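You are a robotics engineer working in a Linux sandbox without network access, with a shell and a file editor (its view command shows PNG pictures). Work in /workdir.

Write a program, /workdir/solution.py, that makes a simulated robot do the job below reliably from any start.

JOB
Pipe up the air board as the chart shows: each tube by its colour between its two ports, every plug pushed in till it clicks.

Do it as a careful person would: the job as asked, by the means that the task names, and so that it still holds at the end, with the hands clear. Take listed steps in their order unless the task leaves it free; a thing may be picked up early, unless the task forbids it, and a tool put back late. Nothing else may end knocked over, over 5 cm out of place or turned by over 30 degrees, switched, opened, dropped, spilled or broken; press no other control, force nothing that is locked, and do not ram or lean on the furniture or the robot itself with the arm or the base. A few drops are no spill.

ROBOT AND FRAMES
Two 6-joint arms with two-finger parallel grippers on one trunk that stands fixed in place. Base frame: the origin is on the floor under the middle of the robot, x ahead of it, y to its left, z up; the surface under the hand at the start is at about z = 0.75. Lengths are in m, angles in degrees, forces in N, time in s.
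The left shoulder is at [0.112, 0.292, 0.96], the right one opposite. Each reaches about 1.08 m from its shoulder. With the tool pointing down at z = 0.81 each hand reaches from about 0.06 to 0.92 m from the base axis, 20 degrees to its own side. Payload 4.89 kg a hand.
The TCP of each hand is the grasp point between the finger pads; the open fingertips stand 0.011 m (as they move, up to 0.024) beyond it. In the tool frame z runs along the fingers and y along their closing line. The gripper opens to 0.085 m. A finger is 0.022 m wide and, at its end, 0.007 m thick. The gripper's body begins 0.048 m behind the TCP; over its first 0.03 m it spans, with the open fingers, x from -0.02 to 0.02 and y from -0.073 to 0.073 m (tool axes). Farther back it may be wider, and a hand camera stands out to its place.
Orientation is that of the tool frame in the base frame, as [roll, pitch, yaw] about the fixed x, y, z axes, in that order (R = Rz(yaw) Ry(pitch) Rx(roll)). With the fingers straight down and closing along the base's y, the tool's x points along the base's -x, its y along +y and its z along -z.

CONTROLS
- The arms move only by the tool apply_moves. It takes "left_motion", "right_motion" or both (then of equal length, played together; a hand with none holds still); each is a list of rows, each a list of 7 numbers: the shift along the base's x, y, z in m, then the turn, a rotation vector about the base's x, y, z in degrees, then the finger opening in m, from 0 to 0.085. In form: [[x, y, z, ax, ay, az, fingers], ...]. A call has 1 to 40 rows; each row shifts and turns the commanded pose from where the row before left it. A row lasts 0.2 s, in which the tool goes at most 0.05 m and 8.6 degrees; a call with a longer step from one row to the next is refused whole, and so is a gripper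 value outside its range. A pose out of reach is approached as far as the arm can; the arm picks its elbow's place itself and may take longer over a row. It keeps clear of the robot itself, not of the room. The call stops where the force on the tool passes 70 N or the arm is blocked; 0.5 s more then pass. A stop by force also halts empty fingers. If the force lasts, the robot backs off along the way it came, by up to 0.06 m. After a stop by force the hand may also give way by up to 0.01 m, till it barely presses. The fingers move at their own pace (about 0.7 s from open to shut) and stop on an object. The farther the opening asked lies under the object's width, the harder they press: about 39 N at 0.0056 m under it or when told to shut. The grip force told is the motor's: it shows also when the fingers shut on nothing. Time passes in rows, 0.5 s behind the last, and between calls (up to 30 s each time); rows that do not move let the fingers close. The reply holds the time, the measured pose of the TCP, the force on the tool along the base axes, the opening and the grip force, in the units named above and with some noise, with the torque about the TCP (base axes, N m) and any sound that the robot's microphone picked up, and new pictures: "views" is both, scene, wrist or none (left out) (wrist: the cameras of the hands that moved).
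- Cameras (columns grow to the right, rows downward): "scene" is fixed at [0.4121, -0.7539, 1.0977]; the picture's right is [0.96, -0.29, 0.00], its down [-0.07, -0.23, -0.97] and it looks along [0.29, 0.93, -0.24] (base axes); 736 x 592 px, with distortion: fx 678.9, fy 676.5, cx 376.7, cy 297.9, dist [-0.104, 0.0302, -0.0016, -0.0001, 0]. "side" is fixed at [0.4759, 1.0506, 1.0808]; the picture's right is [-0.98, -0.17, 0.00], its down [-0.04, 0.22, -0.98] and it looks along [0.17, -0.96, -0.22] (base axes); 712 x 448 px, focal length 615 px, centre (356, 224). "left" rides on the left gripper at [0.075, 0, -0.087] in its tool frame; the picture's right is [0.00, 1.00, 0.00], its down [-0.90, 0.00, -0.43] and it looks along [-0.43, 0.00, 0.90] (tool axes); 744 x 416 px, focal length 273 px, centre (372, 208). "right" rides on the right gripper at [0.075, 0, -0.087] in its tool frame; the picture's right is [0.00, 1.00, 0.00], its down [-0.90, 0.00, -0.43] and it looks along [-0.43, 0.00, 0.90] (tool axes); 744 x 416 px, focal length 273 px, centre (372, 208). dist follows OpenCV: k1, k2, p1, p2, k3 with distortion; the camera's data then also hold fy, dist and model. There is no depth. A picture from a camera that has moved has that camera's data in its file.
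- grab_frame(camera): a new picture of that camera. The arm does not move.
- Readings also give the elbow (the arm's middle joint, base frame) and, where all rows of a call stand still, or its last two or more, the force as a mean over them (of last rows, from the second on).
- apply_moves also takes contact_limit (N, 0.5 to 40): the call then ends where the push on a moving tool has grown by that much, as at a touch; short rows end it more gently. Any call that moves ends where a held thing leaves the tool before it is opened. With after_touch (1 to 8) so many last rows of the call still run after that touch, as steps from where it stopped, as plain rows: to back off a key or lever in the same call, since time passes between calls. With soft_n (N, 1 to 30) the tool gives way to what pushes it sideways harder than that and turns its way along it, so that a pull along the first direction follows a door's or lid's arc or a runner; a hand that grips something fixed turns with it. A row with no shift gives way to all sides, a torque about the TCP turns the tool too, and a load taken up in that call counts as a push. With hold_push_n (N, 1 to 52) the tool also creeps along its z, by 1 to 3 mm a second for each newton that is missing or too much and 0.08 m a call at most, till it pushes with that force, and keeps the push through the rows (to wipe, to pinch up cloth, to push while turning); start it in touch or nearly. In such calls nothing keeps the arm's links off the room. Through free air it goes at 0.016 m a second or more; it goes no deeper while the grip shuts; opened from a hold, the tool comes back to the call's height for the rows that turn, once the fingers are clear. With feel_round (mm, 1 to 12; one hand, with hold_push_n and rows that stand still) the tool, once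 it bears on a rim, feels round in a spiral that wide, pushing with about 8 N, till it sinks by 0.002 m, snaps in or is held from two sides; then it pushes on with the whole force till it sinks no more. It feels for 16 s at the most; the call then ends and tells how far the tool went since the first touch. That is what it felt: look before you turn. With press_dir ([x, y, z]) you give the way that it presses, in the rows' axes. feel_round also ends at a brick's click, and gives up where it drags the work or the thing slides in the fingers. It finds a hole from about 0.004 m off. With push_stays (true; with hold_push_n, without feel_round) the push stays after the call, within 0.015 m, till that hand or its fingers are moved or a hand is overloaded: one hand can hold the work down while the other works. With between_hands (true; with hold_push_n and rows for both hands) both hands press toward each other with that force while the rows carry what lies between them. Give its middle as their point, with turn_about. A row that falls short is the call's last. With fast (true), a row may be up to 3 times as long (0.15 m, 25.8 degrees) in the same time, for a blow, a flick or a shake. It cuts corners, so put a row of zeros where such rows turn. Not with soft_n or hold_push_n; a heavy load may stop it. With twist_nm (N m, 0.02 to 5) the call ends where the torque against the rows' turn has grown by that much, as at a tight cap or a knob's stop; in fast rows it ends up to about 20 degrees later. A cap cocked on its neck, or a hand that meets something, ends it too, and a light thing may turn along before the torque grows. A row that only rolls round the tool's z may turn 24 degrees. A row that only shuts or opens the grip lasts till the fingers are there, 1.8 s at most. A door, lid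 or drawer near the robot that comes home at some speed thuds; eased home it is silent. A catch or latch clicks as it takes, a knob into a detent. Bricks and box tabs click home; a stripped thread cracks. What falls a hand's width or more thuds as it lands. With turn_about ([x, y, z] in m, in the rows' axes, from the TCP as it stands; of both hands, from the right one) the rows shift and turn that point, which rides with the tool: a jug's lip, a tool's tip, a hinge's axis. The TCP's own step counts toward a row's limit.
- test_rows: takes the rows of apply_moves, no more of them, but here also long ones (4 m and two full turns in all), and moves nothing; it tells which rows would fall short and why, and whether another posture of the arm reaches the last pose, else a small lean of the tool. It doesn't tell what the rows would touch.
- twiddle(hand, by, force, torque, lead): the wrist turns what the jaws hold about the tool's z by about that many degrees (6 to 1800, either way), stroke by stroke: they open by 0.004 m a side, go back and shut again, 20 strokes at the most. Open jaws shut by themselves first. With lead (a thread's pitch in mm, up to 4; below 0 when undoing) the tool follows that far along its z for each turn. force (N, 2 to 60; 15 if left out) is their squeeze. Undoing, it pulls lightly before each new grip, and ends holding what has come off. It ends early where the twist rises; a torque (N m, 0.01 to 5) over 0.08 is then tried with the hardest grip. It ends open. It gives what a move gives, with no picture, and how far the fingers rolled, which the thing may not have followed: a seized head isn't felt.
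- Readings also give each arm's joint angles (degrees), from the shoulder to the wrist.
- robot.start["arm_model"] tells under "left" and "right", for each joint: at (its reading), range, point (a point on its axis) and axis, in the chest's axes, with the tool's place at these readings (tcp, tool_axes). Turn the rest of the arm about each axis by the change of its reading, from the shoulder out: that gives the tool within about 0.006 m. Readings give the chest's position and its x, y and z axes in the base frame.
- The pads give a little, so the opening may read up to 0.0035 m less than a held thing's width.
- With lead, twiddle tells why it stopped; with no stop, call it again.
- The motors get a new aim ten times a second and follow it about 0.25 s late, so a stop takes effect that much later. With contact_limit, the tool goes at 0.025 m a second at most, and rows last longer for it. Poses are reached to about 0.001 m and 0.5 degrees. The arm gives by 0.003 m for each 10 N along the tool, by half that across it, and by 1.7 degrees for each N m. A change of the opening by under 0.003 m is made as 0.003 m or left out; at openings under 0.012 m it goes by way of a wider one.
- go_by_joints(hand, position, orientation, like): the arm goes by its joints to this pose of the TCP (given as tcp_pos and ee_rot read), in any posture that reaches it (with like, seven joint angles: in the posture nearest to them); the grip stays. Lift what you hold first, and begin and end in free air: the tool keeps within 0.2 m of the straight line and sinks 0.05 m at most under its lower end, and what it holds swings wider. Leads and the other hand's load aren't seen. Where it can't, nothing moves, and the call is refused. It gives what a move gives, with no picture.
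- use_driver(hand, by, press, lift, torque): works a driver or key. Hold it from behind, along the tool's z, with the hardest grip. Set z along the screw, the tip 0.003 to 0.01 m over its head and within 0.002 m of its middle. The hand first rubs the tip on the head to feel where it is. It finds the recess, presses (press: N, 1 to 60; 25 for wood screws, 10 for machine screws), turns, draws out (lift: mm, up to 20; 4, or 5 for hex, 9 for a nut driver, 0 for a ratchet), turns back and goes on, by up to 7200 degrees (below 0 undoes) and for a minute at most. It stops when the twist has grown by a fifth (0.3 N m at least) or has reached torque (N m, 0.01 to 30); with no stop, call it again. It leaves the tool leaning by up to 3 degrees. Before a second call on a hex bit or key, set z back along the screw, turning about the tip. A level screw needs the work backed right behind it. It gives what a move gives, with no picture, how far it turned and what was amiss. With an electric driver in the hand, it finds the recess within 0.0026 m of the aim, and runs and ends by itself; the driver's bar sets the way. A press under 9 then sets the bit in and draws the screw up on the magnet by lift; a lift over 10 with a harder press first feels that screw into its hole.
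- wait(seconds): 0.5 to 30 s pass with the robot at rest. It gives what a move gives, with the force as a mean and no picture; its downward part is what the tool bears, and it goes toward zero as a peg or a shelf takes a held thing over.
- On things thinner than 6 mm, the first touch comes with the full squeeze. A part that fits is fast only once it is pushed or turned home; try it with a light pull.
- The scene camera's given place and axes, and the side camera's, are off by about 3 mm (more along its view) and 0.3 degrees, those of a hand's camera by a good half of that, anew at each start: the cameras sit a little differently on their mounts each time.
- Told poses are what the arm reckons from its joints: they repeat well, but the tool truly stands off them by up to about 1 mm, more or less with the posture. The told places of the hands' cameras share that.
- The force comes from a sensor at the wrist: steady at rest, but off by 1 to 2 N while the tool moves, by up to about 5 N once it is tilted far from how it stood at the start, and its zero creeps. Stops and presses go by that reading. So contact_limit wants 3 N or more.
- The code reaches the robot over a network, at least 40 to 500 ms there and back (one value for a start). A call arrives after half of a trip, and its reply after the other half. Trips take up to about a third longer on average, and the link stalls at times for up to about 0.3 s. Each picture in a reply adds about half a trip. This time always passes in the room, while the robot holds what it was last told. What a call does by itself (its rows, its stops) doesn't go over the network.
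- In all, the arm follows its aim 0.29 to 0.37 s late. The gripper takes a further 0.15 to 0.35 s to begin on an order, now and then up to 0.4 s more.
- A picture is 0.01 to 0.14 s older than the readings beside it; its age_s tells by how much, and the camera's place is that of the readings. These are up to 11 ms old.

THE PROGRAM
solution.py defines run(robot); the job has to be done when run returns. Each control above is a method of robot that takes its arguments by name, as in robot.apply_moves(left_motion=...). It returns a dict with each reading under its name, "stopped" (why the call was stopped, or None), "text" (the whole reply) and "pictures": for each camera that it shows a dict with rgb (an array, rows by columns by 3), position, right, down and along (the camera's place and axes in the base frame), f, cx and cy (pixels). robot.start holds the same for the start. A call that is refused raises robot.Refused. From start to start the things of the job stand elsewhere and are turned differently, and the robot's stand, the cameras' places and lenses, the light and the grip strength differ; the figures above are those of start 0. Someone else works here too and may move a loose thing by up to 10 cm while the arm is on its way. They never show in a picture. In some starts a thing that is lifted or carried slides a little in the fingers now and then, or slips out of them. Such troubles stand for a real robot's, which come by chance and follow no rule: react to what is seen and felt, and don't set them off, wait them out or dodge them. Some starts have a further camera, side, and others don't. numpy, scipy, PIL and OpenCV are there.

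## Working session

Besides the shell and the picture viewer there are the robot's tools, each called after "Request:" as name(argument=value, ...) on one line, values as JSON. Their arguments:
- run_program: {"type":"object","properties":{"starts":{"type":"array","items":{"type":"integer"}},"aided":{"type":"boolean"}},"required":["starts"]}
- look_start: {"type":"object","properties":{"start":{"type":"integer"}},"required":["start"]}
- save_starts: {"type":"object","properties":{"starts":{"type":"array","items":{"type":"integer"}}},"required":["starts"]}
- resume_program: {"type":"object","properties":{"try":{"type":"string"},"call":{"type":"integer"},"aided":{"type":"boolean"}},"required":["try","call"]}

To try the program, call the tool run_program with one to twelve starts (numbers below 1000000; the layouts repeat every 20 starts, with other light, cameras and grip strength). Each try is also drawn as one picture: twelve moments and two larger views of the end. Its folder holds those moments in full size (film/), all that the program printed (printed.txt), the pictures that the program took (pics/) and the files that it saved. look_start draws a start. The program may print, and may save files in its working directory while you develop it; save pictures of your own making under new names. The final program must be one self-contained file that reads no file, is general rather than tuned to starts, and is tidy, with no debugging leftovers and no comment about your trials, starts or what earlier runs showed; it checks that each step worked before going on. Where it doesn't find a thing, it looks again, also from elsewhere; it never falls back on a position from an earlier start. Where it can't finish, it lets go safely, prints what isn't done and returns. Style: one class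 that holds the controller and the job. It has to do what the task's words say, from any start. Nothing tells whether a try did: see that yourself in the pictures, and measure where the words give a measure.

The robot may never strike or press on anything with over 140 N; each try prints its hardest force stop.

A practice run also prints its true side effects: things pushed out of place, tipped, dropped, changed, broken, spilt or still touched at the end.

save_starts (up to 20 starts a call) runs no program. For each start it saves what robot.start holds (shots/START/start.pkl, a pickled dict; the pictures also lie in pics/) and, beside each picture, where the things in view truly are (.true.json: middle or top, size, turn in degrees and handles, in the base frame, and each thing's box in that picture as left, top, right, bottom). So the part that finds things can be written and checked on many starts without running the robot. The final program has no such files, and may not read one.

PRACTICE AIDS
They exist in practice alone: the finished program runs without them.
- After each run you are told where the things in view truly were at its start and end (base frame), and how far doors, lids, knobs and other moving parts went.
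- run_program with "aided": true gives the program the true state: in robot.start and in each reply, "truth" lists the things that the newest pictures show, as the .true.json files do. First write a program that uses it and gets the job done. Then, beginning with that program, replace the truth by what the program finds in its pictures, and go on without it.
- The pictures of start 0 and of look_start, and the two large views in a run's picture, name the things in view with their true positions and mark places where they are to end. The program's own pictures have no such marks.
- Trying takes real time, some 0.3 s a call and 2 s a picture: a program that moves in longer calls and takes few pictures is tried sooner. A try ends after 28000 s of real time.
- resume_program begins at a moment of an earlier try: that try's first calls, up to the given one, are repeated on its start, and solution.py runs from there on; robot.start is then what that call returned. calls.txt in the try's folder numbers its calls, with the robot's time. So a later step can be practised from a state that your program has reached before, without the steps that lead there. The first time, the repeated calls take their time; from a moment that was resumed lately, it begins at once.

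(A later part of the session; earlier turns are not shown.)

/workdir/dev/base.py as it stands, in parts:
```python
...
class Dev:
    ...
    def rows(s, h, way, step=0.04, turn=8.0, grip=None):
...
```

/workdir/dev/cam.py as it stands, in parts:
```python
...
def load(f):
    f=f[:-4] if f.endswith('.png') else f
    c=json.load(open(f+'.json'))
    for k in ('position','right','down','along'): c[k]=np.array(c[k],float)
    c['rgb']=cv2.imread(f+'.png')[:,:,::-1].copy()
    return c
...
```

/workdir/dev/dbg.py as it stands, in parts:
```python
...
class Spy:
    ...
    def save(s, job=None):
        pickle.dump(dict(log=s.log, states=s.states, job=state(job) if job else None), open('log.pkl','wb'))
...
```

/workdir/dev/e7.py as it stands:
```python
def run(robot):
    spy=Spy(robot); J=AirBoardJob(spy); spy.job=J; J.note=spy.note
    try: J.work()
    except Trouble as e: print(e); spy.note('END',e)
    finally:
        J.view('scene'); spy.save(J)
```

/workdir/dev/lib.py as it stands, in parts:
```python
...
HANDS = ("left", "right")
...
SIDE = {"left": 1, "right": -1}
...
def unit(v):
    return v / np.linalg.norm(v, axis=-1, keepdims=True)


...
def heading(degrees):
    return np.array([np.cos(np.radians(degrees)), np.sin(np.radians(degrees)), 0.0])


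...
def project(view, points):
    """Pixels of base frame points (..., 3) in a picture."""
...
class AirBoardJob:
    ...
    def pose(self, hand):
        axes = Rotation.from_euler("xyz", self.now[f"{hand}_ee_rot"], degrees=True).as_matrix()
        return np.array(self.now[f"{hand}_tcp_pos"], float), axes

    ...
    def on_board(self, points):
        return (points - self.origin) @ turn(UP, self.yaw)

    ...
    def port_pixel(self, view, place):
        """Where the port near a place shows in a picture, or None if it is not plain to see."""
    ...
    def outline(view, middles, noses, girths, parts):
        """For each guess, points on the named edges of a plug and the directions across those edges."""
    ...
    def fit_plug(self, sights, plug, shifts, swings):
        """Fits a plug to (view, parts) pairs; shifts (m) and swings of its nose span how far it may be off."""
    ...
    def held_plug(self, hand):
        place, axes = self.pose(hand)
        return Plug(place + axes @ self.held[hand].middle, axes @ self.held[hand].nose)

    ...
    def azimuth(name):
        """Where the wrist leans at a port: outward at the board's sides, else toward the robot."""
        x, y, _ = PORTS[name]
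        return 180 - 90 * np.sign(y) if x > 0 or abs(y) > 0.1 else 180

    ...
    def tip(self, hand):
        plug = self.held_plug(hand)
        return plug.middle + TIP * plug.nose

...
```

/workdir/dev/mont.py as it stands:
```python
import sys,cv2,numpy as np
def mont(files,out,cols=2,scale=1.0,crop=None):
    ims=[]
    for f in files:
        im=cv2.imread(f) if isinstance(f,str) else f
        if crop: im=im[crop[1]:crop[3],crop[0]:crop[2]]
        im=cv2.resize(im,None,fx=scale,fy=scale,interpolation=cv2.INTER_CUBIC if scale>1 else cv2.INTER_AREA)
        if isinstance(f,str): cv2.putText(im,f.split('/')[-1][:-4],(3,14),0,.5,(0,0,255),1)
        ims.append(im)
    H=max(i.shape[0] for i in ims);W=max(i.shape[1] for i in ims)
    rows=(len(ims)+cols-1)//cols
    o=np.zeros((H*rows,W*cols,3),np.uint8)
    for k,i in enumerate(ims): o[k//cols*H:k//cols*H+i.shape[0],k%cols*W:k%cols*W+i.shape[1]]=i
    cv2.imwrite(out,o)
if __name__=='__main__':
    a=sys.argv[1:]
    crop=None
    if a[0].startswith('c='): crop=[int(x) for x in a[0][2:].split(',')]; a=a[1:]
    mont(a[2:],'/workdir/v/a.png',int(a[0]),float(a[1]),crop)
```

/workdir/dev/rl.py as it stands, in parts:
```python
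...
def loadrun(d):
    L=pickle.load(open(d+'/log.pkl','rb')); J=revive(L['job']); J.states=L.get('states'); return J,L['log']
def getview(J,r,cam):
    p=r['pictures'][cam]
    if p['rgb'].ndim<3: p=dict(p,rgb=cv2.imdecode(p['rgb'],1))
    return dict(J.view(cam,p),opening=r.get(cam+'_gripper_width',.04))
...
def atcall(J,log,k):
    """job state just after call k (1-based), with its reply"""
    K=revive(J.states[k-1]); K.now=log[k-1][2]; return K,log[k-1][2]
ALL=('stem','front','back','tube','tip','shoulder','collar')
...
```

Request:
run_program(starts=[1,0,5,13], aided=true)

```text
start 1: the program ran to its end; ended at 747 s after 357 calls; force stops 1, the hardest at 70 N; side effects: none; picture: runs/009_start1/film.png
truly, at the start (base frame, m): red air tube middle [0.625, 0.213, 0.763]; red tube plug middle [0.479, 0.213, 0.765], turned -90.0 degrees; red tube plug middle [0.771, 0.213, 0.765], turned -90.0 degrees; yellow air tube middle [0.625, -0.273, 0.763]; yellow tube plug middle [0.479, -0.273, 0.765], turned -90.0 degrees; yellow tube plug middle [0.771, -0.273, 0.765], turned -90.0 degrees; blue air tube middle [0.625, -0.193, 0.763]; blue tube plug middle [0.479, -0.193, 0.765], turned -90.0 degrees; blue tube plug middle [0.771, -0.193, 0.765], turned -90.0 degrees; blue air tube middle [0.625, 0.293, 0.763]; blue tube plug middle [0.479, 0.293, 0.765], turned -90.0 degrees; blue tube plug middle [0.771, 0.293, 0.765], turned -90.0 degrees; blue air tube middle [0.625, 0.333, 0.763]; blue tube plug middle [0.479, 0.333, 0.765], turned -90.0 degrees; blue tube plug middle [0.771, 0.333, 0.765], turned -90.0 degrees; black air tube middle [0.625, -0.233, 0.763]
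truly, at the end (base frame, m): red air tube middle [0.533, 0.1, 0.897]; red tube plug middle [0.555, 0.145, 0.825], turned -158.0 degrees; red tube plug middle [0.51, 0.061, 0.815], turned 113.0 degrees; yellow air tube middle [0.535, -0.083, 0.889]; yellow tube plug middle [0.555, -0.125, 0.81], turned 25.0 degrees; yellow tube plug middle [0.51, -0.041, 0.815], turned 111.0 degrees; blue air tube middle [0.658, 0.112, 0.892]; blue tube plug middle [0.61, 0.099, 0.809], turned -65.0 degrees; blue tube plug middle [0.71, 0.13, 0.825], turned 20.0 degrees; blue air tube middle [0.66, -0.038, 0.883]; blue tube plug middle [0.61, 0.031, 0.809], turned -67.0 degrees; blue tube plug middle [0.71, -0.109, 0.825], turned -159.0 degrees; blue air tube middle [0.563, 0.046, 0.887]; blue tube plug middle [0.51, 0.027, 0.815], turned -66.0 degrees; blue tube plug middle [0.61, 0.065, 0.808], turned 113.0 degrees; black air tube middle [0.667, 0.034, 0.887]

start 0: the program ran to its end; ended at 743 s after 332 calls; force stops 0; side effects: none; picture: runs/009_start0/film.png
truly, at the start (base frame, m): red air tube middle [0.725, 0.313, 0.763]; red tube plug middle [0.579, 0.313, 0.765], turned -90.0 degrees; red tube plug middle [0.871, 0.313, 0.765], turned -90.0 degrees; yellow air tube middle [0.725, -0.173, 0.763]; yellow tube plug middle [0.579, -0.173, 0.765], turned -90.0 degrees; yellow tube plug middle [0.871, -0.173, 0.765], turned -90.0 degrees; blue air tube middle [0.725, -0.093, 0.763]; blue tube plug middle [0.579, -0.093, 0.765], turned -90.0 degrees; blue tube plug middle [0.871, -0.093, 0.765], turned -90.0 degrees; blue air tube middle [0.725, 0.393, 0.763]; blue tube plug middle [0.579, 0.393, 0.765], turned -90.0 degrees; blue tube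 plug middle [0.871, 0.393, 0.765], turned -90.0 degrees; blue air tube middle [0.725, 0.433, 0.763]; blue tube plug middle [0.579, 0.433, 0.765], turned -90.0 degrees; blue tube plug middle [0.871, 0.433, 0.765], turned -90.0 degrees; black air tube middle [0.725, -0.133, 0.763]
truly, at the end (base frame, m): red air tube middle [0.633, 0.2, 0.897]; red tube plug middle [0.655, 0.245, 0.825], turned -155.0 degrees; red tube plug middle [0.61, 0.161, 0.815], turned 113.0 degrees; yellow air tube middle [0.635, 0.017, 0.889]; yellow tube plug middle [0.655, -0.025, 0.81], turned 22.0 degrees; yellow tube plug middle [0.61, 0.059, 0.815], turned 111.0 degrees; blue air tube middle [0.758, 0.211, 0.892]; blue tube plug middle [0.71, 0.199, 0.809], turned -65.0 degrees; blue tube plug middle [0.81, 0.23, 0.824], turned 21.0 degrees; blue air tube middle [0.756, 0.058, 0.883]; blue tube plug middle [0.71, 0.13, 0.809], turned -68.0 degrees; blue tube plug middle [0.81, -0.01, 0.825], turned -157.0 degrees; blue air tube middle [0.663, 0.146, 0.887]; blue tube plug middle [0.61, 0.127, 0.815], turned -69.0 degrees; blue tube plug middle [0.71, 0.165, 0.808], turned 114.0 degrees; black air tube middle [0.765, 0.135, 0.887]

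start 5: the program ran to its end; ended at 335 s after 160 calls; force stops 0; side effects: air blue a is still touched; air blue b is still touched; picture: runs/009_start5/film.png
truly, at the start (base frame, m): red air tube middle [0.625, 0.113, 0.763]; red tube plug middle [0.479, 0.113, 0.765], turned -90.0 degrees; red tube plug middle [0.771, 0.113, 0.765], turned -90.0 degrees; yellow air tube middle [0.625, -0.373, 0.763]; yellow tube plug middle [0.479, -0.373, 0.765], turned -90.0 degrees; yellow tube plug middle [0.771, -0.373, 0.765], turned -90.0 degrees; blue air tube middle [0.625, -0.293, 0.763]; blue tube plug middle [0.479, -0.293, 0.765], turned -90.0 degrees; blue tube plug middle [0.771, -0.293, 0.765], turned -90.0 degrees; blue air tube middle [0.625, 0.193, 0.763]; blue tube plug middle [0.479, 0.193, 0.765], turned -90.0 degrees; blue tube plug middle [0.771, 0.193, 0.765], turned -90.0 degrees; blue air tube middle [0.625, 0.233, 0.763]; blue tube plug middle [0.479, 0.233, 0.765], turned -90.0 degrees; blue tube plug middle [0.771, 0.233, 0.765], turned -90.0 degrees; black air tube middle [0.625, -0.333, 0.763]
truly, at the end (base frame, m): red air tube middle [0.625, 0.113, 0.763]; red tube plug middle [0.479, 0.113, 0.765], turned -90.0 degrees; red tube plug middle [0.77, 0.113, 0.765], turned -90.0 degrees; yellow air tube middle [0.625, -0.373, 0.763]; yellow tube plug middle [0.479, -0.373, 0.765], turned -90.0 degrees; yellow tube plug middle [0.77, -0.373, 0.765], turned -90.0 degrees; blue air tube middle [0.665, -0.14, 0.91]; blue tube plug middle [0.71, -0.209, 0.829], turned 23.0 degrees; blue tube plug middle [0.61, -0.068, 0.861], turned 110.0 degrees; blue air tube middle [0.658, 0.012, 0.892]; blue tube plug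 middle [0.71, 0.03, 0.824], turned -157.0 degrees; blue tube plug middle [0.61, -0.001, 0.808], turned 112.0 degrees; blue air tube middle [0.625, 0.233, 0.763]; blue tube plug middle [0.479, 0.233, 0.765], turned -90.0 degrees; blue tube plug middle [0.77, 0.233, 0.765], turned -90.0 degrees; black air tube middle [0.625, -0.333, 0.763]
the plug did not click into port F

start 13: the program ran to its end; ended at 724 s after 342 calls; force stops 0; side effects: none; picture: runs/009_start13/film.png
truly, at the start (base frame, m): red air tube middle [0.675, 0.163, 0.763]; red tube plug middle [0.529, 0.163, 0.765], turned -90.0 degrees; red tube plug middle [0.821, 0.163, 0.765], turned -90.0 degrees; yellow air tube middle [0.675, -0.323, 0.763]; yellow tube plug middle [0.529, -0.323, 0.765], turned -90.0 degrees; yellow tube plug middle [0.821, -0.323, 0.765], turned -90.0 degrees; blue air tube middle [0.675, -0.243, 0.763]; blue tube plug middle [0.529, -0.243, 0.765], turned -90.0 degrees; blue tube plug middle [0.821, -0.243, 0.765], turned -90.0 degrees; blue air tube middle [0.675, 0.243, 0.763]; blue tube plug middle [0.529, 0.243, 0.765], turned -90.0 degrees; blue tube plug middle [0.821, 0.243, 0.765], turned -90.0 degrees; blue air tube middle [0.675, 0.283, 0.763]; blue tube plug middle [0.529, 0.283, 0.765], turned -90.0 degrees; blue tube plug middle [0.821, 0.283, 0.765], turned -90.0 degrees; black air tube middle [0.675, -0.283, 0.763]
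truly, at the end (base frame, m): red air tube middle [0.582, 0.05, 0.897]; red tube plug middle [0.605, 0.095, 0.825], turned -158.0 degrees; red tube plug middle [0.56, 0.011, 0.816], turned 113.0 degrees; yellow air tube middle [0.585, -0.133, 0.889]; yellow tube plug middle [0.605, -0.175, 0.81], turned 25.0 degrees; yellow tube plug middle [0.56, -0.091, 0.815], turned 111.0 degrees; blue air tube middle [0.613, -0.004, 0.887]; blue tube plug middle [0.66, 0.015, 0.808], turned -65.0 degrees; blue tube plug middle [0.56, -0.023, 0.815], turned 111.0 degrees; blue air tube middle [0.708, 0.062, 0.892]; blue tube plug middle [0.76, 0.08, 0.825], turned -158.0 degrees; blue tube plug middle [0.66, 0.049, 0.809], turned 112.0 degrees; blue air tube middle [0.71, -0.088, 0.883]; blue tube plug middle [0.66, -0.019, 0.809], turned -69.0 degrees; blue tube plug middle [0.76, -0.159, 0.825], turned -158.0 degrees; black air tube middle [0.696, -0.118, 0.89]
```

```bash
cd /workdir; cp solution.py dev/sol_009.py
for s in 1 0 5 13; do echo "-- $s"; python3 - runs/009_start$s/notes.txt <<'EOF'
import sys,re
o=''
for l in open(sys.argv[1]):
    l=re.sub(r'\s+',' ',l.strip()).replace('[ ','[').replace(' ]',']'); w=l.split(' ')
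    if w[2]=='==': continue
    if w[2]=='probe': o+=' | '+re.sub(r'.*\] \[','[',l).replace(' True','').replace(' False','')
    elif w[2]=='push': o+=' => '+' '.join(w[3:]).replace('True','T').replace('False','F')
    else: o+='\n'+l.replace('plug ','').replace('port ','')[:150]
print(o[1:])
EOF
done; python3 dev/mont.py 2 0.8 $(ls runs/009_start1/pics/*_scene.png | tail -1) $(ls runs/009_start0/pics/*_scene.png | tail -1)
```

```text
-- 1
29 67 D left [0.63 1.83] 0.87 [0.33 -0.83] | [-0. -0.4 -6.6] => [-0.1 -0.5 -13.2] [1. 1. 26.] F snap
37 84 4 right [-0.65 1.97] 1.34 [0.89 -0.18] | [-0.5 1.7 -6.6] => [-0.1 1.4 -13.1] [-4. 4. 21.] F snap
69 153 E right [-0.73 3.4] 0.93 [-1.45 -0.33] | [0.3 -1.3 1.5]
72 157 E right [-0.78 2.83] 0.95 [-1.64 -0.18] | [-1.7 -0.3 -6.1] => [-1.6 -0.1 -12.7] [-2. -7. 23.] F snap
80 174 6 left [-0.96 -0.27] 1.08 [-0.07 -0.71] | [-0.2 0.8 -6.6] => [-0.1 0.8 -13.9] [-1. -3. 18.] F snap
112 243 C left [-1.04 0.48] 0.78 [0.28 -0.95] | [-0.1 -0.2 -6.] => [-0.2 -0.4 -13.2] [-1. 2. 22.] F snap
120 260 1 right [-0.47 0.85] 1.1 [0.87 -0.21] | [0.1 1.7 -6.9] => [0.3 1.4 -13.3] [-5. 6. 21.] F snap
153 331 F right [0.73 0.47] 0.83 [-1.45 -0.31] | [-0.4 -2.7 1.3]
156 336 F right [0.9 0.6] 0.71 [-1.42 -0.36] | [-1.5 -2.5 1.2]
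159 340 F right [-1.24 9.02] 1.04 [-1.42 -0.35] | [1.6 -0.3 1.4]
162 344 F right [1. 0.54] 0.75 [-1.34 -0.29] | [-3.7 -2.4 1.4]
165 348 F right [0.29 3.78] 0.82 [-1.44 -0.28] | [3.1 -1.6 1.2]
168 353 F right [-0.13 2.65] 0.77 [-1.63 -0.49] | [0.2 -2.8 1.2]
171 357 F right [0.5 0.47] 0.76 [-1.34 -0.16] | [-0.6 -0. 0.4]
174 361 F right [0.35 0.4] 0.79 [-1.31 -0.2] | [-1.5 -3.4 1.4]
177 366 F right [-0.09 2.72] 0.79 [-1.55 -0.16] | [-1.4 -0. -6.1] => [-1.2 -0.1 -12.7] [-2. -8. 23.] F snap
185 382 3 left [-1.04 0.06] 1.4 [-0.42 -0.59] | [-0.2 0.8 -7.1] => [-0.2 0.8 -13.7] [-3. -2. 24.] F snap
218 452 2 right [-0.76 1.13] 1.16 [0.82 -0.43] | [0.6 1.5 -6.6] => [0.4 1.4 -13.2] [-4. 5. 21.] F snap
226 470 A left [-0.94 -0.15] 1.27 [-0.06 -0.61] | [0.2 0.8 -6.7] => [0.2 1.1 -13.9] [-2. -2. 24.] F snap
258 540 5 left [-0.95 0.47] 1.34 [-0.25 -0.66] | [-0.2 0.6 -6.6] => [0. 0.8 -13.2] [-4. 0. 23.] F snap
266 558 B right [-0.9 1.36] 1.32 [0.88 -0.56] | [0. 1.7 -6.8] => [0.2 1.6 -13.1] [-1. 6. 21.] F snap
299 628 S left [-0.19 1.45] 0.85 [-0.04 -0.59] | [-0.2 -0.5 -7.] => [-0.2 -0.4 -14.1] [0. -1. 4.] T snap
307 644 P right [-0.76 1.64] 1.19 [0.84 -0.55] | [0.2 1.7 -5.7] => [0.1 1.6 -12.8] [-2. 8. 21.] F snap
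339 714 T right [-0.66 0.47] 0.77 [-1.33 -0.04] | [0.8 -1. 0.9]
342 718 T right [-0.83 0.39] 0.84 [-1.37 0.02] | [-1.5 0.4 -6.7] => [-1.5 0.3 -13.2] [2. 1. 0.] T snap
350 733 X left [-0.7 1.36] 1.14 [-0. -0.66] | [-0. 0.7 -6.8] => [-0.3 1.3 -13.4] [-1. -6. 25.] F snap
-- 0
30 72 D left [1.13 -0.81] 0.86 [0.06 -0.57] | [0.4 -1.1 -5.3] => [0.5 -1. -14.5] [-2. 0. 18.] F snap
38 89 4 right [0.17 0.49] 1.55 [-0.25 -0.01] | [0.7 -0.4 -7.9] => [0.8 -0.4 -14.7] [-3. 0. 20.] F snap
70 163 E right [-0.68 -0.08] 1.18 [0.15 -0.35] | [-0.2 0.6 -4.5] => [-0.2 0.7 -14.1] [-1. -5. 18.] F snap
78 180 6 left [-0.76 0.26] 1.03 [-0.01 0.03] | [-0. 0.5 -7.3] => [0.2 0.6 -14.1] [1. -2. 21.] F snap
110 253 C left [0.95 0.19] 0.88 [0.11 -0.53] | [0.1 -1.2 -4.8] => [0.1 -1.3 -13.9] [-3. -3. 19.] F snap
118 270 1 right [0.48 0.23] 1.16 [-0.13 -0.18] | [0.5 -0.4 -5.4] => [0.5 -0.4 -14.8] [-2. 3. 16.] F snap
150 342 F right [1.6 0.09] 0.87 [0.26 -0.58] | [0.4 0.4 -4.3] => [0.6 0.8 -14.2] [0. -2. 15.] F snap
158 359 3 left [-0.51 0.15] 1.29 [0.03 -0.03] | [0.8 0.4 -7.7] => [0.8 0.6 -14.4] [-6. -1. 22.] F snap
190 431 2 right [0.04 0.62] 1.24 [-0.42 -0.29] | [-0.3 -0.7 -0.9]
193 436 2 right [0.28 1.03] 1.37 [-0.26 0.01] | [-2. -0.5 -0.8]
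196 441 2 right [-0.19 0.63] 1.35 [-0.37 -0.1] | [1.9 -0.6 -5.5] => [2. -0.6 -15.] [-5. 3. 16.] F snap
204 459 A left [-0.59 0.1] 1.21 [-0.45 -0.02] | [0.6 0.6 -5.6] => [0.9 0.4 -15.] [-4. -6. 22.] F snap
236 532 5 left [-0.88 0.33] 1.2 [0.08 -0.08] | [0. 0.6 -4.6] => [-0.1 0.7 -13.9] [-4. -5. 21.] F snap
244 550 B right [0.18 -0.08] 1.38 [-0.3 0.01] | [0.6 -0.1 -5.4] => [0.6 -0.4 -14.3] [-2. 4. 22.] F snap
277 623 S left [0.9 0.44] 1.08 [-0.37 -0.2] | [0. -1.3 -7.5] => [0.1 -1.2 -14.5] [-3. 3. 23.] F snap
285 640 P right [0.43 0.9] 1.47 [-0.24 0.14] | [1.2 -0.4 -4.7] => [0.8 -0.6 -14.4] [-2. 4. 15.] F snap
317 712 T right [-0.26 0.38] 0.96 [0.22 0.09] | [0.2 0.9 -7.4] => [0.1 1.1 -14.8] [-4. -7. 20.] F snap
325 730 X left [-0.45 0.28] 1.27 [-0.22 -0.07] | [0.4 0.5 -4.3] => [0.4 0.3 -14.2] [-0. -5. 19.] F snap
-- 5
29 66 D left [-0.22 0.15] 1.17 [-0.45 0.7] | [0.2 -0.1 -5.6] => [0.3 -0.3 -15.6] [-3. 4. 17.] F snap
37 82 4 right [-0.12 0.33] 1.38 [-0.05 0.01] | [-0.6 0.2 -6.9] => [-0.7 0.1 -13.7] [-7. 5. 23.] F snap
70 151 E right [0.28 0.09] 1.16 [-0.58 -0.35] | [0.2 -0.7 -4.8] => [-0.1 -0.6 -13.9] [1. -1. 20.] F snap
78 167 6 left [-0.31 0.05] 1.21 [0.63 0.87] | [0.4 0.5 -6.3] => [0.8 0.5 -16.4] [-2. -1. 15.] F snap
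110 235 C left [-1.96 0.22] 0.85 [-0.7 0.57] | [0.9 -0.3 -6.4] => [1. -0.3 -16.] [-1. 5. 19.] F snap
118 251 1 right [0.39 0.08] 0.85 [0.21 -0.51] | [0. 0.1 -3.7] => [0.1 0.1 -13.6] [0. 7. 16.] F snap
150 320 F right [0.16 3.07] 0.85 [-0.46 -0.41] | [0. -1.2 -0.6]
153 324 F right [0.18 3.48] 0.83 [-0.57 -0.44] | [-1.9 -0.3 -0.3]
156 328 F right [1.65 0.17] 0.84 [-0.63 -0.5] | [1.5 -0.7 -6.4] => [1.4 -0.9 -9.1] [1. -1. 2.] T None
159 335 END the did not click into F
-- 13
29 67 D left [-0.03 0.09] 1.01 [-0.13 0.41] | [-0.5 -0.1 -7.6] => [-0.2 -0.2 -14.1] [1. 2. 21.] F snap
37 83 4 right [-0.01 0.83] 1.27 [0.42 0.07] | [0.4 0.4 -6.9] => [0.5 0.3 -13.7] [-8. 5. 21.] F snap
69 153 E right [-0.41 0.06] 1.09 [-0.24 0.22] | [-0.7 0.1 -7.4] => [-0.7 0.3 -14.3] [-1. -3. 20.] F snap
77 169 6 left [-0.79 -0.59] 1.08 [0.08 -0.43] | [-0.4 0.6 -7.] => [-0.5 0.8 -14.3] [-2. -3. 16.] F snap
109 239 C left [-1.4 0.36] 0.57 [0.03 0.12] | [-0.1 1.9 -1.2]
112 244 C left [-1.82 -1.3] 0.66 [-0.13 0.15] | [-1.4 1.7 -1.2]
115 248 C left [-1.71 -1.38] 0.52 [-0.15 0.21] | [2.1 2. -1.2]
118 253 C left [1.77 3.82] 0.77 [-0.23 0.17] | [-2.5 -1.2 -1.4]
121 257 C left [1.88 4.01] 0.79 [-0.12 0.19] | [2.7 -1.9 -1.1]
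124 262 C left [-1.89 0.18] 0.55 [-0.35 0.16] | [-0.6 -0. -6.3] => [-0.3 -0.1 -15.1] [-3. 3. 21.] F snap
132 278 1 right [-0.23 0.91] 0.9 [0.2 0.05] | [0.3 0.4 -4.8] => [0.5 0.5 -14.2] [-2. 6. 18.] F snap
165 349 F right [1.39 0.23] 0.74 [-0.36 -0.19] | [-0.6 -0.1 -3.9] => [-0.3 0.2 -14.] [-5. -2. 16.] F snap
173 365 3 left [-0.69 -0.73] 1.3 [-0.02 -0.22] | [-0.1 0.5 -5.4] => [-0.2 0.8 -14.8] [-2. 3. 18.] F snap
205 434 2 right [-0.16 1.48] 1.07 [0.27 -0.13] | [0. 0.4 -7.8] => [0.1 0.6 -14.] [-5. 7. 22.] F snap
213 451 A left [-0.36 -0.66] 1.25 [0.02 -0.23] | [-0.3 0.9 -4.9] => [-0.2 0.7 -14.9] [-3. -1. 16.] F snap
246 522 5 left [-0.64 -0.7] 1.26 [-0.06 -0.37] | [-0.7 0.5 -4.8] => [-0.7 0.7 -14.6] [-2. -2. 13.] F snap
254 539 B right [0.05 0.55] 1.24 [0.37 -0.04] | [0.2 0.5 -6.8] => [0.6 0.1 -14.1] [-4. 4. 23.] F snap
287 609 S left [-0.19 0.57] 1.04 [-0.26 0.52] | [-0.2 -0.5 -8.4] => [-0.3 -0.3 -15.2] [0. -0. 2.] T snap
295 625 P right [-0.02 1.9] 1.14 [0.21 0.27] | [-0.5 0.5 -4.7] => [-0.2 0.3 -13.8] [-1. 4. 20.] F snap
327 695 T right [-0.4 0.09] 0.77 [-0.17 -0.08] | [-0.2 0.4 -7.5] => [-0.2 0.4 -14.6] [-0. -2. 0.] T snap
335 711 X left [-0.55 -1.1] 1.44 [0.05 -0.35] | [-0.6 0.7 -6.] => [-1. 0.6 -15.] [-0. -6. 19.] F snap
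```

View /workdir/v/a.png

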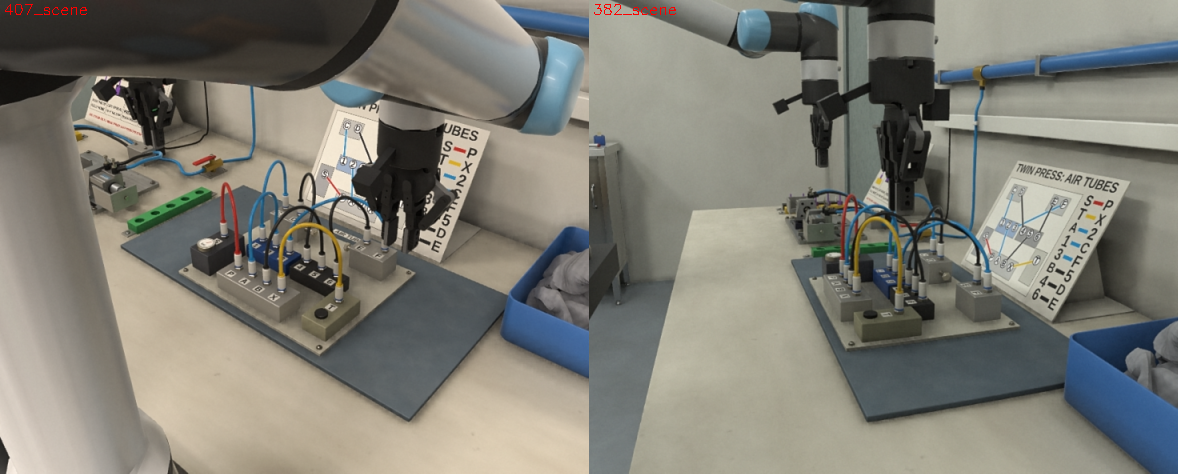

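```bash
cd /workdir && cat > dev/t13.py <<'EOF'
from rl import *
J,log=loadrun('runs/009_start1')
for k,(n,kw,r) in enumerate(log,1):
    if r.get('stopped') and ('70' in r['stopped'] or 'passed' in r['stopped']): print(k,r['time'],r['stopped'],{a:b for a,b in kw.items() if 'motion' not in a},[ (h,J.on_board(np.array(r[h+'_tcp_pos'])),r[h+'_wrist_force']) for h in HANDS])
print(set(r['stopped'][16:] for n,kw,r in log if r.get('stopped')))
J,log=loadrun('runs/009_start5')
for k in range(150,160):
    K,r=atcall(J,log,k); print(k,((K.tip('right')-K.ports['F'])*1000).round(1),r['right_wrist_force'],r['right_ft_torque'],r['right_gripper_width'],r['right_grasp_force'],(r['stopped'] or '')[:90])
ims=[]
for st,k,h in ((5,150,'right'),(5,153,'right'),(5,156,'right'),(13,109,'left'),(13,124,'left'),(1,159,'right')):
    J,log=loadrun(f'runs/009_start{st}')
    K,r=atcall(J,log,k); v=getview(K,r,h); p=K.held_plug(h)
    c=project(v,K.tip(h)); z=5; x0,y0=int(c[0])-24,int(c[1])-30
    im=cv2.warpAffine(v['rgb'][:,:,::-1].copy(),np.array([[z,0,-x0*z],[0,z,-y0*z]],float),(48*z,120*z),flags=cv2.INTER_CUBIC)
    for w in project(v,K.outline(v,p.middle[None],p.nose[None],np.zeros((1,1)),ALL)[0]).reshape(-1,2): cv2.circle(im,(int(round((w[0]-x0)*z)),int(round((w[1]-y0)*z))),1,(255,0,255),-1)
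    ims.append(im)
mont(ims,'v/a.png',6,.85)
EOF
python3 dev/t13.py
```

```text
278 581.5 stopped in row 7 (left hand): the force on the tool passed its limit at 70 N (the readings are from after the stop); the commanded pose is now the measured one {'views': 'none', 'contact_limit': 4} [('left', array([-0.1394,  0.2025,  0.0281]), [0.9, -0.6, 1.0]), ('right', array([-0.1106, -0.2593,  0.1712]), [0.8, -0.4, -1.4])]
{"1 (right hand): the force on the tool changed by as much as was asked; the commanded pose now lies on the row's line, as far along as the tool got", ' (left hand): the force on the tool passed its limit at 70 N (the readings are from after the stop); the commanded pose is now the measured one', " (left hand): the force on the tool changed by as much as was asked; the commanded pose now lies on the row's line, as far along as the tool got", " (right hand): the force on the tool changed by as much as was asked; the commanded pose now lies on the row's line, as far along as the tool got", "1 (left hand): the force on the tool changed by as much as was asked; the commanded pose now lies on the row's line, as far along as the tool got"}
150 [ 0.3 -0.2  8.4] [-1.8, 1.3, 1.7] [-0.32, -0.16, -0.1] 0.012 30.4 
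151 [-1.1  0.   3.3] [-1.9, 0.9, 1.4] [-0.25, -0.17, -0.12] 0.012 29.7 
152 [-1.2  0.  -0.6] [-1.9, 1.0, 2.3] [-0.29, -0.17, -0.13] 0.012 29.9 stopped in row 7 (right hand): the force on the tool changed by as much as was asked; the 
153 [-0.1 -0.2  8.9] [-2.1, 0.8, 1.1] [-0.2, -0.21, -0.14] 0.012 30.0 
154 [-0.2 -1.9  4.2] [-2.0, 0.6, 2.0] [-0.23, -0.17, -0.11] 0.012 29.6 
155 [-0.3 -1.9 -0.3] [-2.2, 0.7, 2.2] [-0.24, -0.23, -0.14] 0.012 29.6 stopped in row 7 (right hand): the force on the tool changed by as much as was asked; the 
156 [-0.2  0.1  8.6] [-1.7, 0.3, 0.3] [-0.12, -0.17, -0.12] 0.012 30.0 
157 [-1.5  1.6  4.4] [-1.8, 0.5, 1.3] [-0.18, -0.14, -0.08] 0.012 30.1 
158 [-0.7  1.5 -6.4] [-0.5, 0.3, -0.4] [-0.27, -0.21, -0.13] 0.012 29.9 stopped in row 9 (right hand): the force on the tool changed by as much as was asked; the 
159 [-0.9  1.4 -9.1] [-1.4, 0.7, 1.9] [-0.09, -0.08, -0.05] 0.012 29.3 stopped in row 12 (right hand): the force on the tool changed by as much as was asked; the
```

View /workdir/v/a.png

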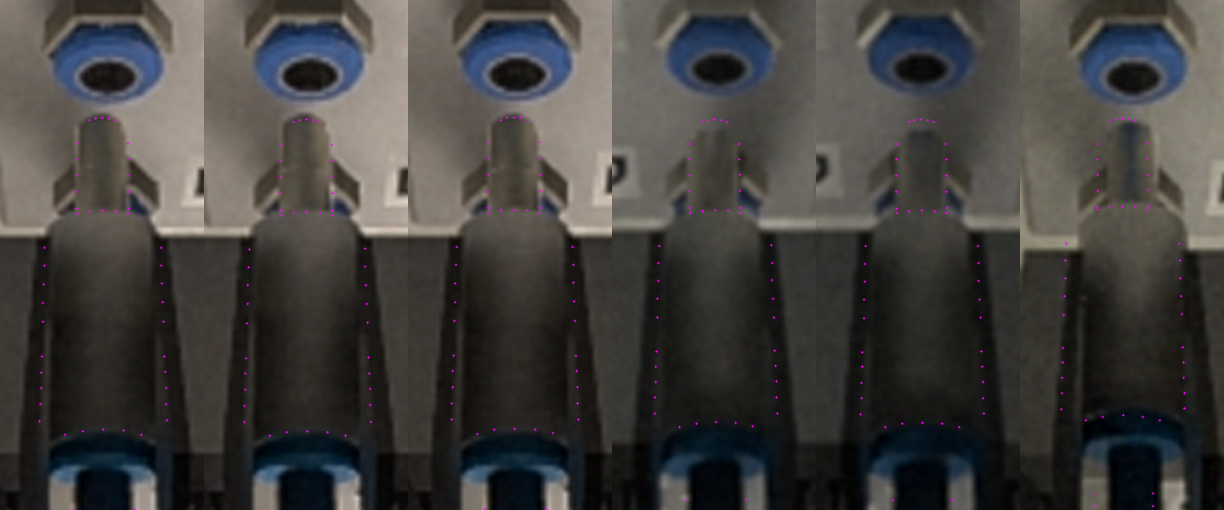

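```bash
cd /workdir && cat > dev/t14.py <<'EOF'
from rl import *
for st in (1,0,13):
    J,log=loadrun(f'runs/009_start{st}')
    for k,(n,kw,r) in enumerate(log,1):
        if kw.get('contact_limit')==4:
            h=[a[:-7] for a in kw if 'motion' in a][0]; K,_=atcall(J,log,k-1); rows=np.array(kw[h+'_motion'])
            R=K.pose(h)[1]
            print(st,k,h,J.on_board(np.array(r[h+'_tcp_pos'])).round(4),'aim',round(J.on_board(K.pose(h)[0]+rows[:,:3].sum(0))[2],4),R[:,2].round(2),(r['stopped'] or '')[8:16],r[h+'_wrist_force'],log[k+1][2][h+'_gripper_width'])
EOF
python3 dev/t14.py; grep -n "^27[6-9]\|^280" runs/009_start1/calls.txt | cut -c1-200; ls runs/009_start1/film
```

```text
1 9 right [-0.1394 -0.2439  0.0237] aim 0.0195 [ 0.02  0.01 -1.  ] in row 7 [0.4, -0.6, 0.6] 0.0115
1 49 left [-0.1415  0.2434  0.0244] aim 0.0198 [ 0.02  0.   -1.  ] in row 7 [-0.2, -0.7, 2.2] 0.0115
1 92 right [-0.1404 -0.2036  0.0235] aim 0.02 [ 0.02 -0.   -1.  ] in row 7 [1.0, -0.5, 0.5] 0.0115
1 132 left [-0.1416  0.283   0.0246] aim 0.0222 [ 0.04 -0.   -1.  ] in row 7 [0.1, -0.2, 0.5] 0.0115
1 197 left [-0.1403  0.3233  0.0244] aim 0.0193 [ 0.03 -0.   -1.  ] in row 7 [0.3, -0.9, 1.6] 0.0118
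1 238 right [-0.1403 -0.3221  0.0237] aim 0.0209 [ 0.01  0.01 -1.  ] in row 7 [0.5, -0.4, 0.1] 0.0118
1 278 left [-0.1394  0.2025  0.0281] aim 0.0208 [ 0.02  0.01 -1.  ] in row 7 [0.9, -0.6, 1.0] 0.0115
1 319 right [-0.1414 -0.2813  0.0238] aim 0.0221 [ 0.02 -0.01 -1.  ] in row 7 [0.5, 0.0, 0.1] 0.0115
0 9 right [-0.1405 -0.2425  0.0232] aim 0.0192 [ 0.01 -0.   -1.  ] in row 7 [-0.4, -1.1, 2.3] 0.0117
0 50 left [-0.1397  0.242   0.0233] aim 0.0195 [-0.01 -0.   -1.  ] in row 7 [0.0, 0.2, 1.4] 0.0117
0 90 right [-0.1408 -0.2031  0.0237] aim 0.0209 [ 0.04 -0.   -1.  ] in row 7 [0.4, -0.3, 1.1] 0.0117
0 130 left [-0.1425  0.2821  0.024 ] aim 0.0209 [ 0.01 -0.01 -1.  ] in row 7 [0.8, -0.7, 1.6] 0.0117
0 170 left [-0.1379  0.3229  0.0238] aim 0.019 [ 0.02  0.01 -1.  ] in row 7 [0.4, -0.1, 1.7] 0.0117
0 216 right [-0.1398 -0.3225  0.0233] aim 0.0203 [ 0. -0. -1.] in row 7 [-0.2, -0.7, 2.1] 0.0117
0 256 left [-0.14    0.2012  0.0284] aim 0.0204 [ 0.03 -0.01 -1.  ] in row 7 [0.4, 0.6, 1.4] 0.012
0 297 right [-0.1402 -0.2827  0.0238] aim 0.0209 [ 0.04 -0.   -1.  ] in row 7 [0.1, -0.1, 0.6] 0.012
13 9 left [-0.1392  0.2425  0.0234] aim 0.0188 [ 0.01  0.   -1.  ] in row 7 [0.7, -0.1, 1.7] 0.0115
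13 49 right [-0.1393 -0.2423  0.0231] aim 0.0207 [ 0.01 -0.   -1.  ] in row 7 [0.2, -0.8, 0.9] 0.0115
13 89 left [-0.1385  0.2836  0.0234] aim 0.0192 [ 0.01 -0.01 -1.  ] in row 7 [0.6, -0.2, 0.9] 0.0115
13 144 left [-0.1399  0.3225  0.0233] aim 0.02 [ 0.03 -0.   -1.  ] in row 7 [0.4, 0.1, 0.5] 0.012
13 185 right [-0.1412 -0.2     0.0234] aim 0.0222 [ 0.04 -0.   -1.  ] in row 7 [0.5, -0.7, 1.0] 0.012
13 225 right [-0.1405 -0.3234  0.023 ] aim 0.0181 [ 0.01  0.01 -1.  ] in row 7 [0.5, 0.1, 0.6] 0.0115
13 266 left [-0.1394  0.204   0.0262] aim 0.0219 [ 0.02 -0.01 -1.  ] in row 7 [0.2, -0.2, -0.6] 0.012
13 307 right [-0.141  -0.2836  0.0234] aim 0.02 [ 0.04 -0.01 -1.  ] in row 7 [0.1, -0.7, 0.6] 0.012
276:276 577.8 s apply_moves
277:277 579.5 s apply_moves
278:278 581.5 s apply_moves
279:279 582.4 s apply_moves
280:280 583.8 s apply_moves
00_0s.png
01_37s.png
02_65s.png
03_100s.png
04_131s.png
05_190s.png
06_244s.png
07_348s.png
08_436s.png
09_598s.png
10_702s.png
11_747s.png
```

```bash
cd /workdir && cat > dev/t15.py <<'EOF'
from rl import *
import re
def labels(d):
    out=[]; cur=[]
    for l in open(d+'/notes.txt'):
        w=l.split()
        if len(w)>4 and w[4]=='plug': cur.append((int(w[0]),w[2],w[3]))
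        if w[2]=='push':
            v=np.array(re.search(r'\[(.*?)\]',l).group(1).split(),float); out.append((cur[0],v)); cur=[]
    return out
rows=[]
for st in (1,0,5,13):
    d=f'runs/009_start{st}'; J,log=loadrun(d)
    for (k,n,h),lab in labels(d):
        K,r=atcall(J,log,k); v=getview(K,r,h); p=K.held_plug(h); az=K.azimuth(n); ac=heading(az+90); ah=heading(az+180)
        sight=unit(K.tip(h)-v['origin']); nm=np.cross(sight,ac)
        q,m=K.fit_plug([(v,ALL)],p,[.0007*ac,.001*p.nose],[])
        px=K.port_pixel(v,K.ports[n]); ray=unit(v['axes']@np.append((px+.5-(v['cx'],v['cy']))/v['f'],1)); off=v['origin']+ray*((K.ports[n]-v['origin'])@ray)-K.ports[n]
        rows.append([st,SIDE[h],az,(q.middle-p.middle)@ac*1e3,(q.middle-p.middle)@nm*1e3,m,off@ac*1e3,off@nm*1e3,*lab])
R=np.array(rows); np.save('v/lab.npy',R)
for st in (1,0,5,13):
    for s in (1,-1):
        X=R[(R[:,0]==st)&(R[:,1]==s)]; print(st,s,'lat',X[:,3].round(1),'nrm',X[:,4].round(1),'m',X[:,5].min().round(2))
e=R[:,9]-(R[:,6]-R[:,3]); print('lateral: raw',R[:,9].std(),'port only',(R[:,9]-R[:,6]).std(),'both',e.std(),np.abs(e).max())
A=np.c_[R[:,4],R[:,7],np.ones(len(R))]
for j in (8,10):
    c=np.linalg.lstsq(A,R[:,j],rcond=None)[0]; print(j,R[:,j].mean(),R[:,j].std(),c,(R[:,j]-A@c).std())
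print(log[5][2]["left joints allow a turn about the tool's z of"])
EOF
python3 dev/t15.py
```

```text
1 1 lat [ 0.6 -0.7 -0.8 -0.3 -0.4 -0.9  0.3  0. ] nrm [ 0.3 -0.1  0.5  0.2  0.1  0.6  0.6  0.7] m 0.81
1 -1 lat [-0.5 -0.9 -0.4  0.3 -0.7 -0.1 -0.7 -0.5] nrm [1.  0.5 0.8 0.4 1.1 1.  1.4 0.4] m 0.77
0 1 lat [ 0.  -0.8  0.2 -0.4 -0.8 -0.7  0.8 -0.9] nrm [-0.5  0.3  0.1  0.1  0.2  0.3 -0.5  0.4] m 0.83
0 -1 lat [ 0.3 -0.4  0.4 -0.7 -0.5  0.2  0.4 -0.5] nrm [ 0.4 -0.   0.3  0.   0.5  0.2  0.8  0.2] m 0.89
5 1 lat [-0.1  0.2  2.2] nrm [ 0.1  0.1 -0.9] m 0.87
5 -1 lat [-0.3  0.4  0.2  1.1] nrm [0.3 0.1 0.2 0.1] m 0.91
13 1 lat [ 0.6 -0.7 -1.1 -0.4  0.2 -0.5  0.3  0. ] nrm [ 0.4 -0.3  0.  -0.6 -0.5 -0.5  0.2 -1. ] m 0.76
13 -1 lat [ 0.2 -0.2 -0.1 -1.3 -0.5 -0.2 -0.6 -0.9] nrm [ 0.8  0.1  0.8  0.   0.3  0.6  1.6 -0. ] m 0.77
lateral: raw 0.7035541413083048 port only 0.6363599872828591 both 0.6788049130812478 2.6366612976535757
8 0.06363636363636362 0.6411250442106045 [0.1158 0.2741 0.0858] 0.630663642774052
10 -14.045454545454545 1.027586436411809 [  0.7735  -1.3868 -14.5058] 0.7829199447749738
[190.0, -160.0]
```

```bash
cd /workdir && python3 - <<'EOF'
import sys; sys.path.insert(0,'dev')
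from rl import *
S=pickle.load(open('shots/1/start.pkl','rb'))
for h in HANDS: print(h,S['arm_model'][h]['range'],S['arm_model'][h]['at'],S[h+" joints allow a turn about the tool's z of"] if h+" joints allow a turn about the tool's z of" in S else None)
J,log=loadrun('runs/009_start1')
for k in (4,5,9,13,20,29,37,44):
    r=log[k-1][2]; print(k,[(r[h+'_ee_rot'],r[h+'_joint angles'][-1],r[h+" joints allow a turn about the tool's z of"]) for h in HANDS])
Q={h:np.array([r[h+'_joint angles'] for st in (1,0,13) for n,kw,r in loadrun(f'runs/009_start{st}')[1] if h+'_joint angles' in r]) for h in HANDS}
for h in HANDS: print(h,Q[h].min(0),Q[h].max(0))
EOF
```

```text
left [[-170.0, 170.0], [-95.0, 112.0], [0.0, 0.0], [2.0, 164.0], [-66.0, 273.0], [-170.0, 170.0], [-175.0, 175.0]] [2.03, 1.59, 0.0, 92.88, 94.5, 89.99, 1.92] None
right [[-170.0, 170.0], [-95.0, 112.0], [0.0, 0.0], [2.0, 164.0], [-66.0, 273.0], [-170.0, 170.0], [-175.0, 175.0]] [16.98, 7.71, 0.0, 85.86, 93.47, 90.05, 16.95] None
4 [([-180.0, 0.2, 180.0], 1.9, [170.0, -170.0]), ([180.0, -0.1, -179.9], 4.4, [170.0, -180.0])]Traceback (most recent call last):
  File "<stdin>", line 7, in <module>
KeyError: "left joints allow a turn about the tool's z of"
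```

```bash
cd /workdir && python3 - <<'EOF'
import sys; sys.path.insert(0,'dev')
from rl import *
Q={h:[] for h in HANDS}
for st in (1,0,13,5):
    J,log=loadrun(f'runs/009_start{st}')
    for n,kw,r in log:
        for h in HANDS:
            if h+'_joint angles' in r: Q[h].append(r[h+'_joint angles'])
    if st==1:
        for k in (5,9,13,20,29,37): r=log[k-1][2]; print(k,[(r[h+'_ee_rot'],r[h+'_joint angles'][-1]) for h in HANDS])
for h in HANDS: print(h,np.min(Q[h],0),np.max(Q[h],0))
EOF
```

```text
5 [([179.9, 0.2, 180.0], 1.9), ([-180.0, -0.1, 179.6], 1.5)]
9 [([179.9, 0.2, 180.0], 1.9), ([179.8, 1.1, 179.6], 7.3)]
13 [([-179.9, 20.3, 55.2], -111.0), ([-179.9, 19.9, -90.0], -63.2)]
20 [([179.8, 5.3, 90.1], -63.1), ([-179.5, 44.8, -89.4], -82.5)]
29 [([179.9, 30.1, 90.0], -83.3), ([-179.9, 29.5, -179.8], 27.4)]
37 [([180.0, 0.0, -179.8], 2.0), ([-179.9, 29.5, -179.8], 27.4)]
left [ -21.6  -30.6    0.    53.1   77.    44.8 -126.9] [ 46.8  48.8   0.  150.7 178.7 112.   42.4]
right [ -24.9  -38.2    0.    21.9   63.5   44.6 -123.8] [ 47.2  60.7   0.  152.  178.  112.2  43.1]
```

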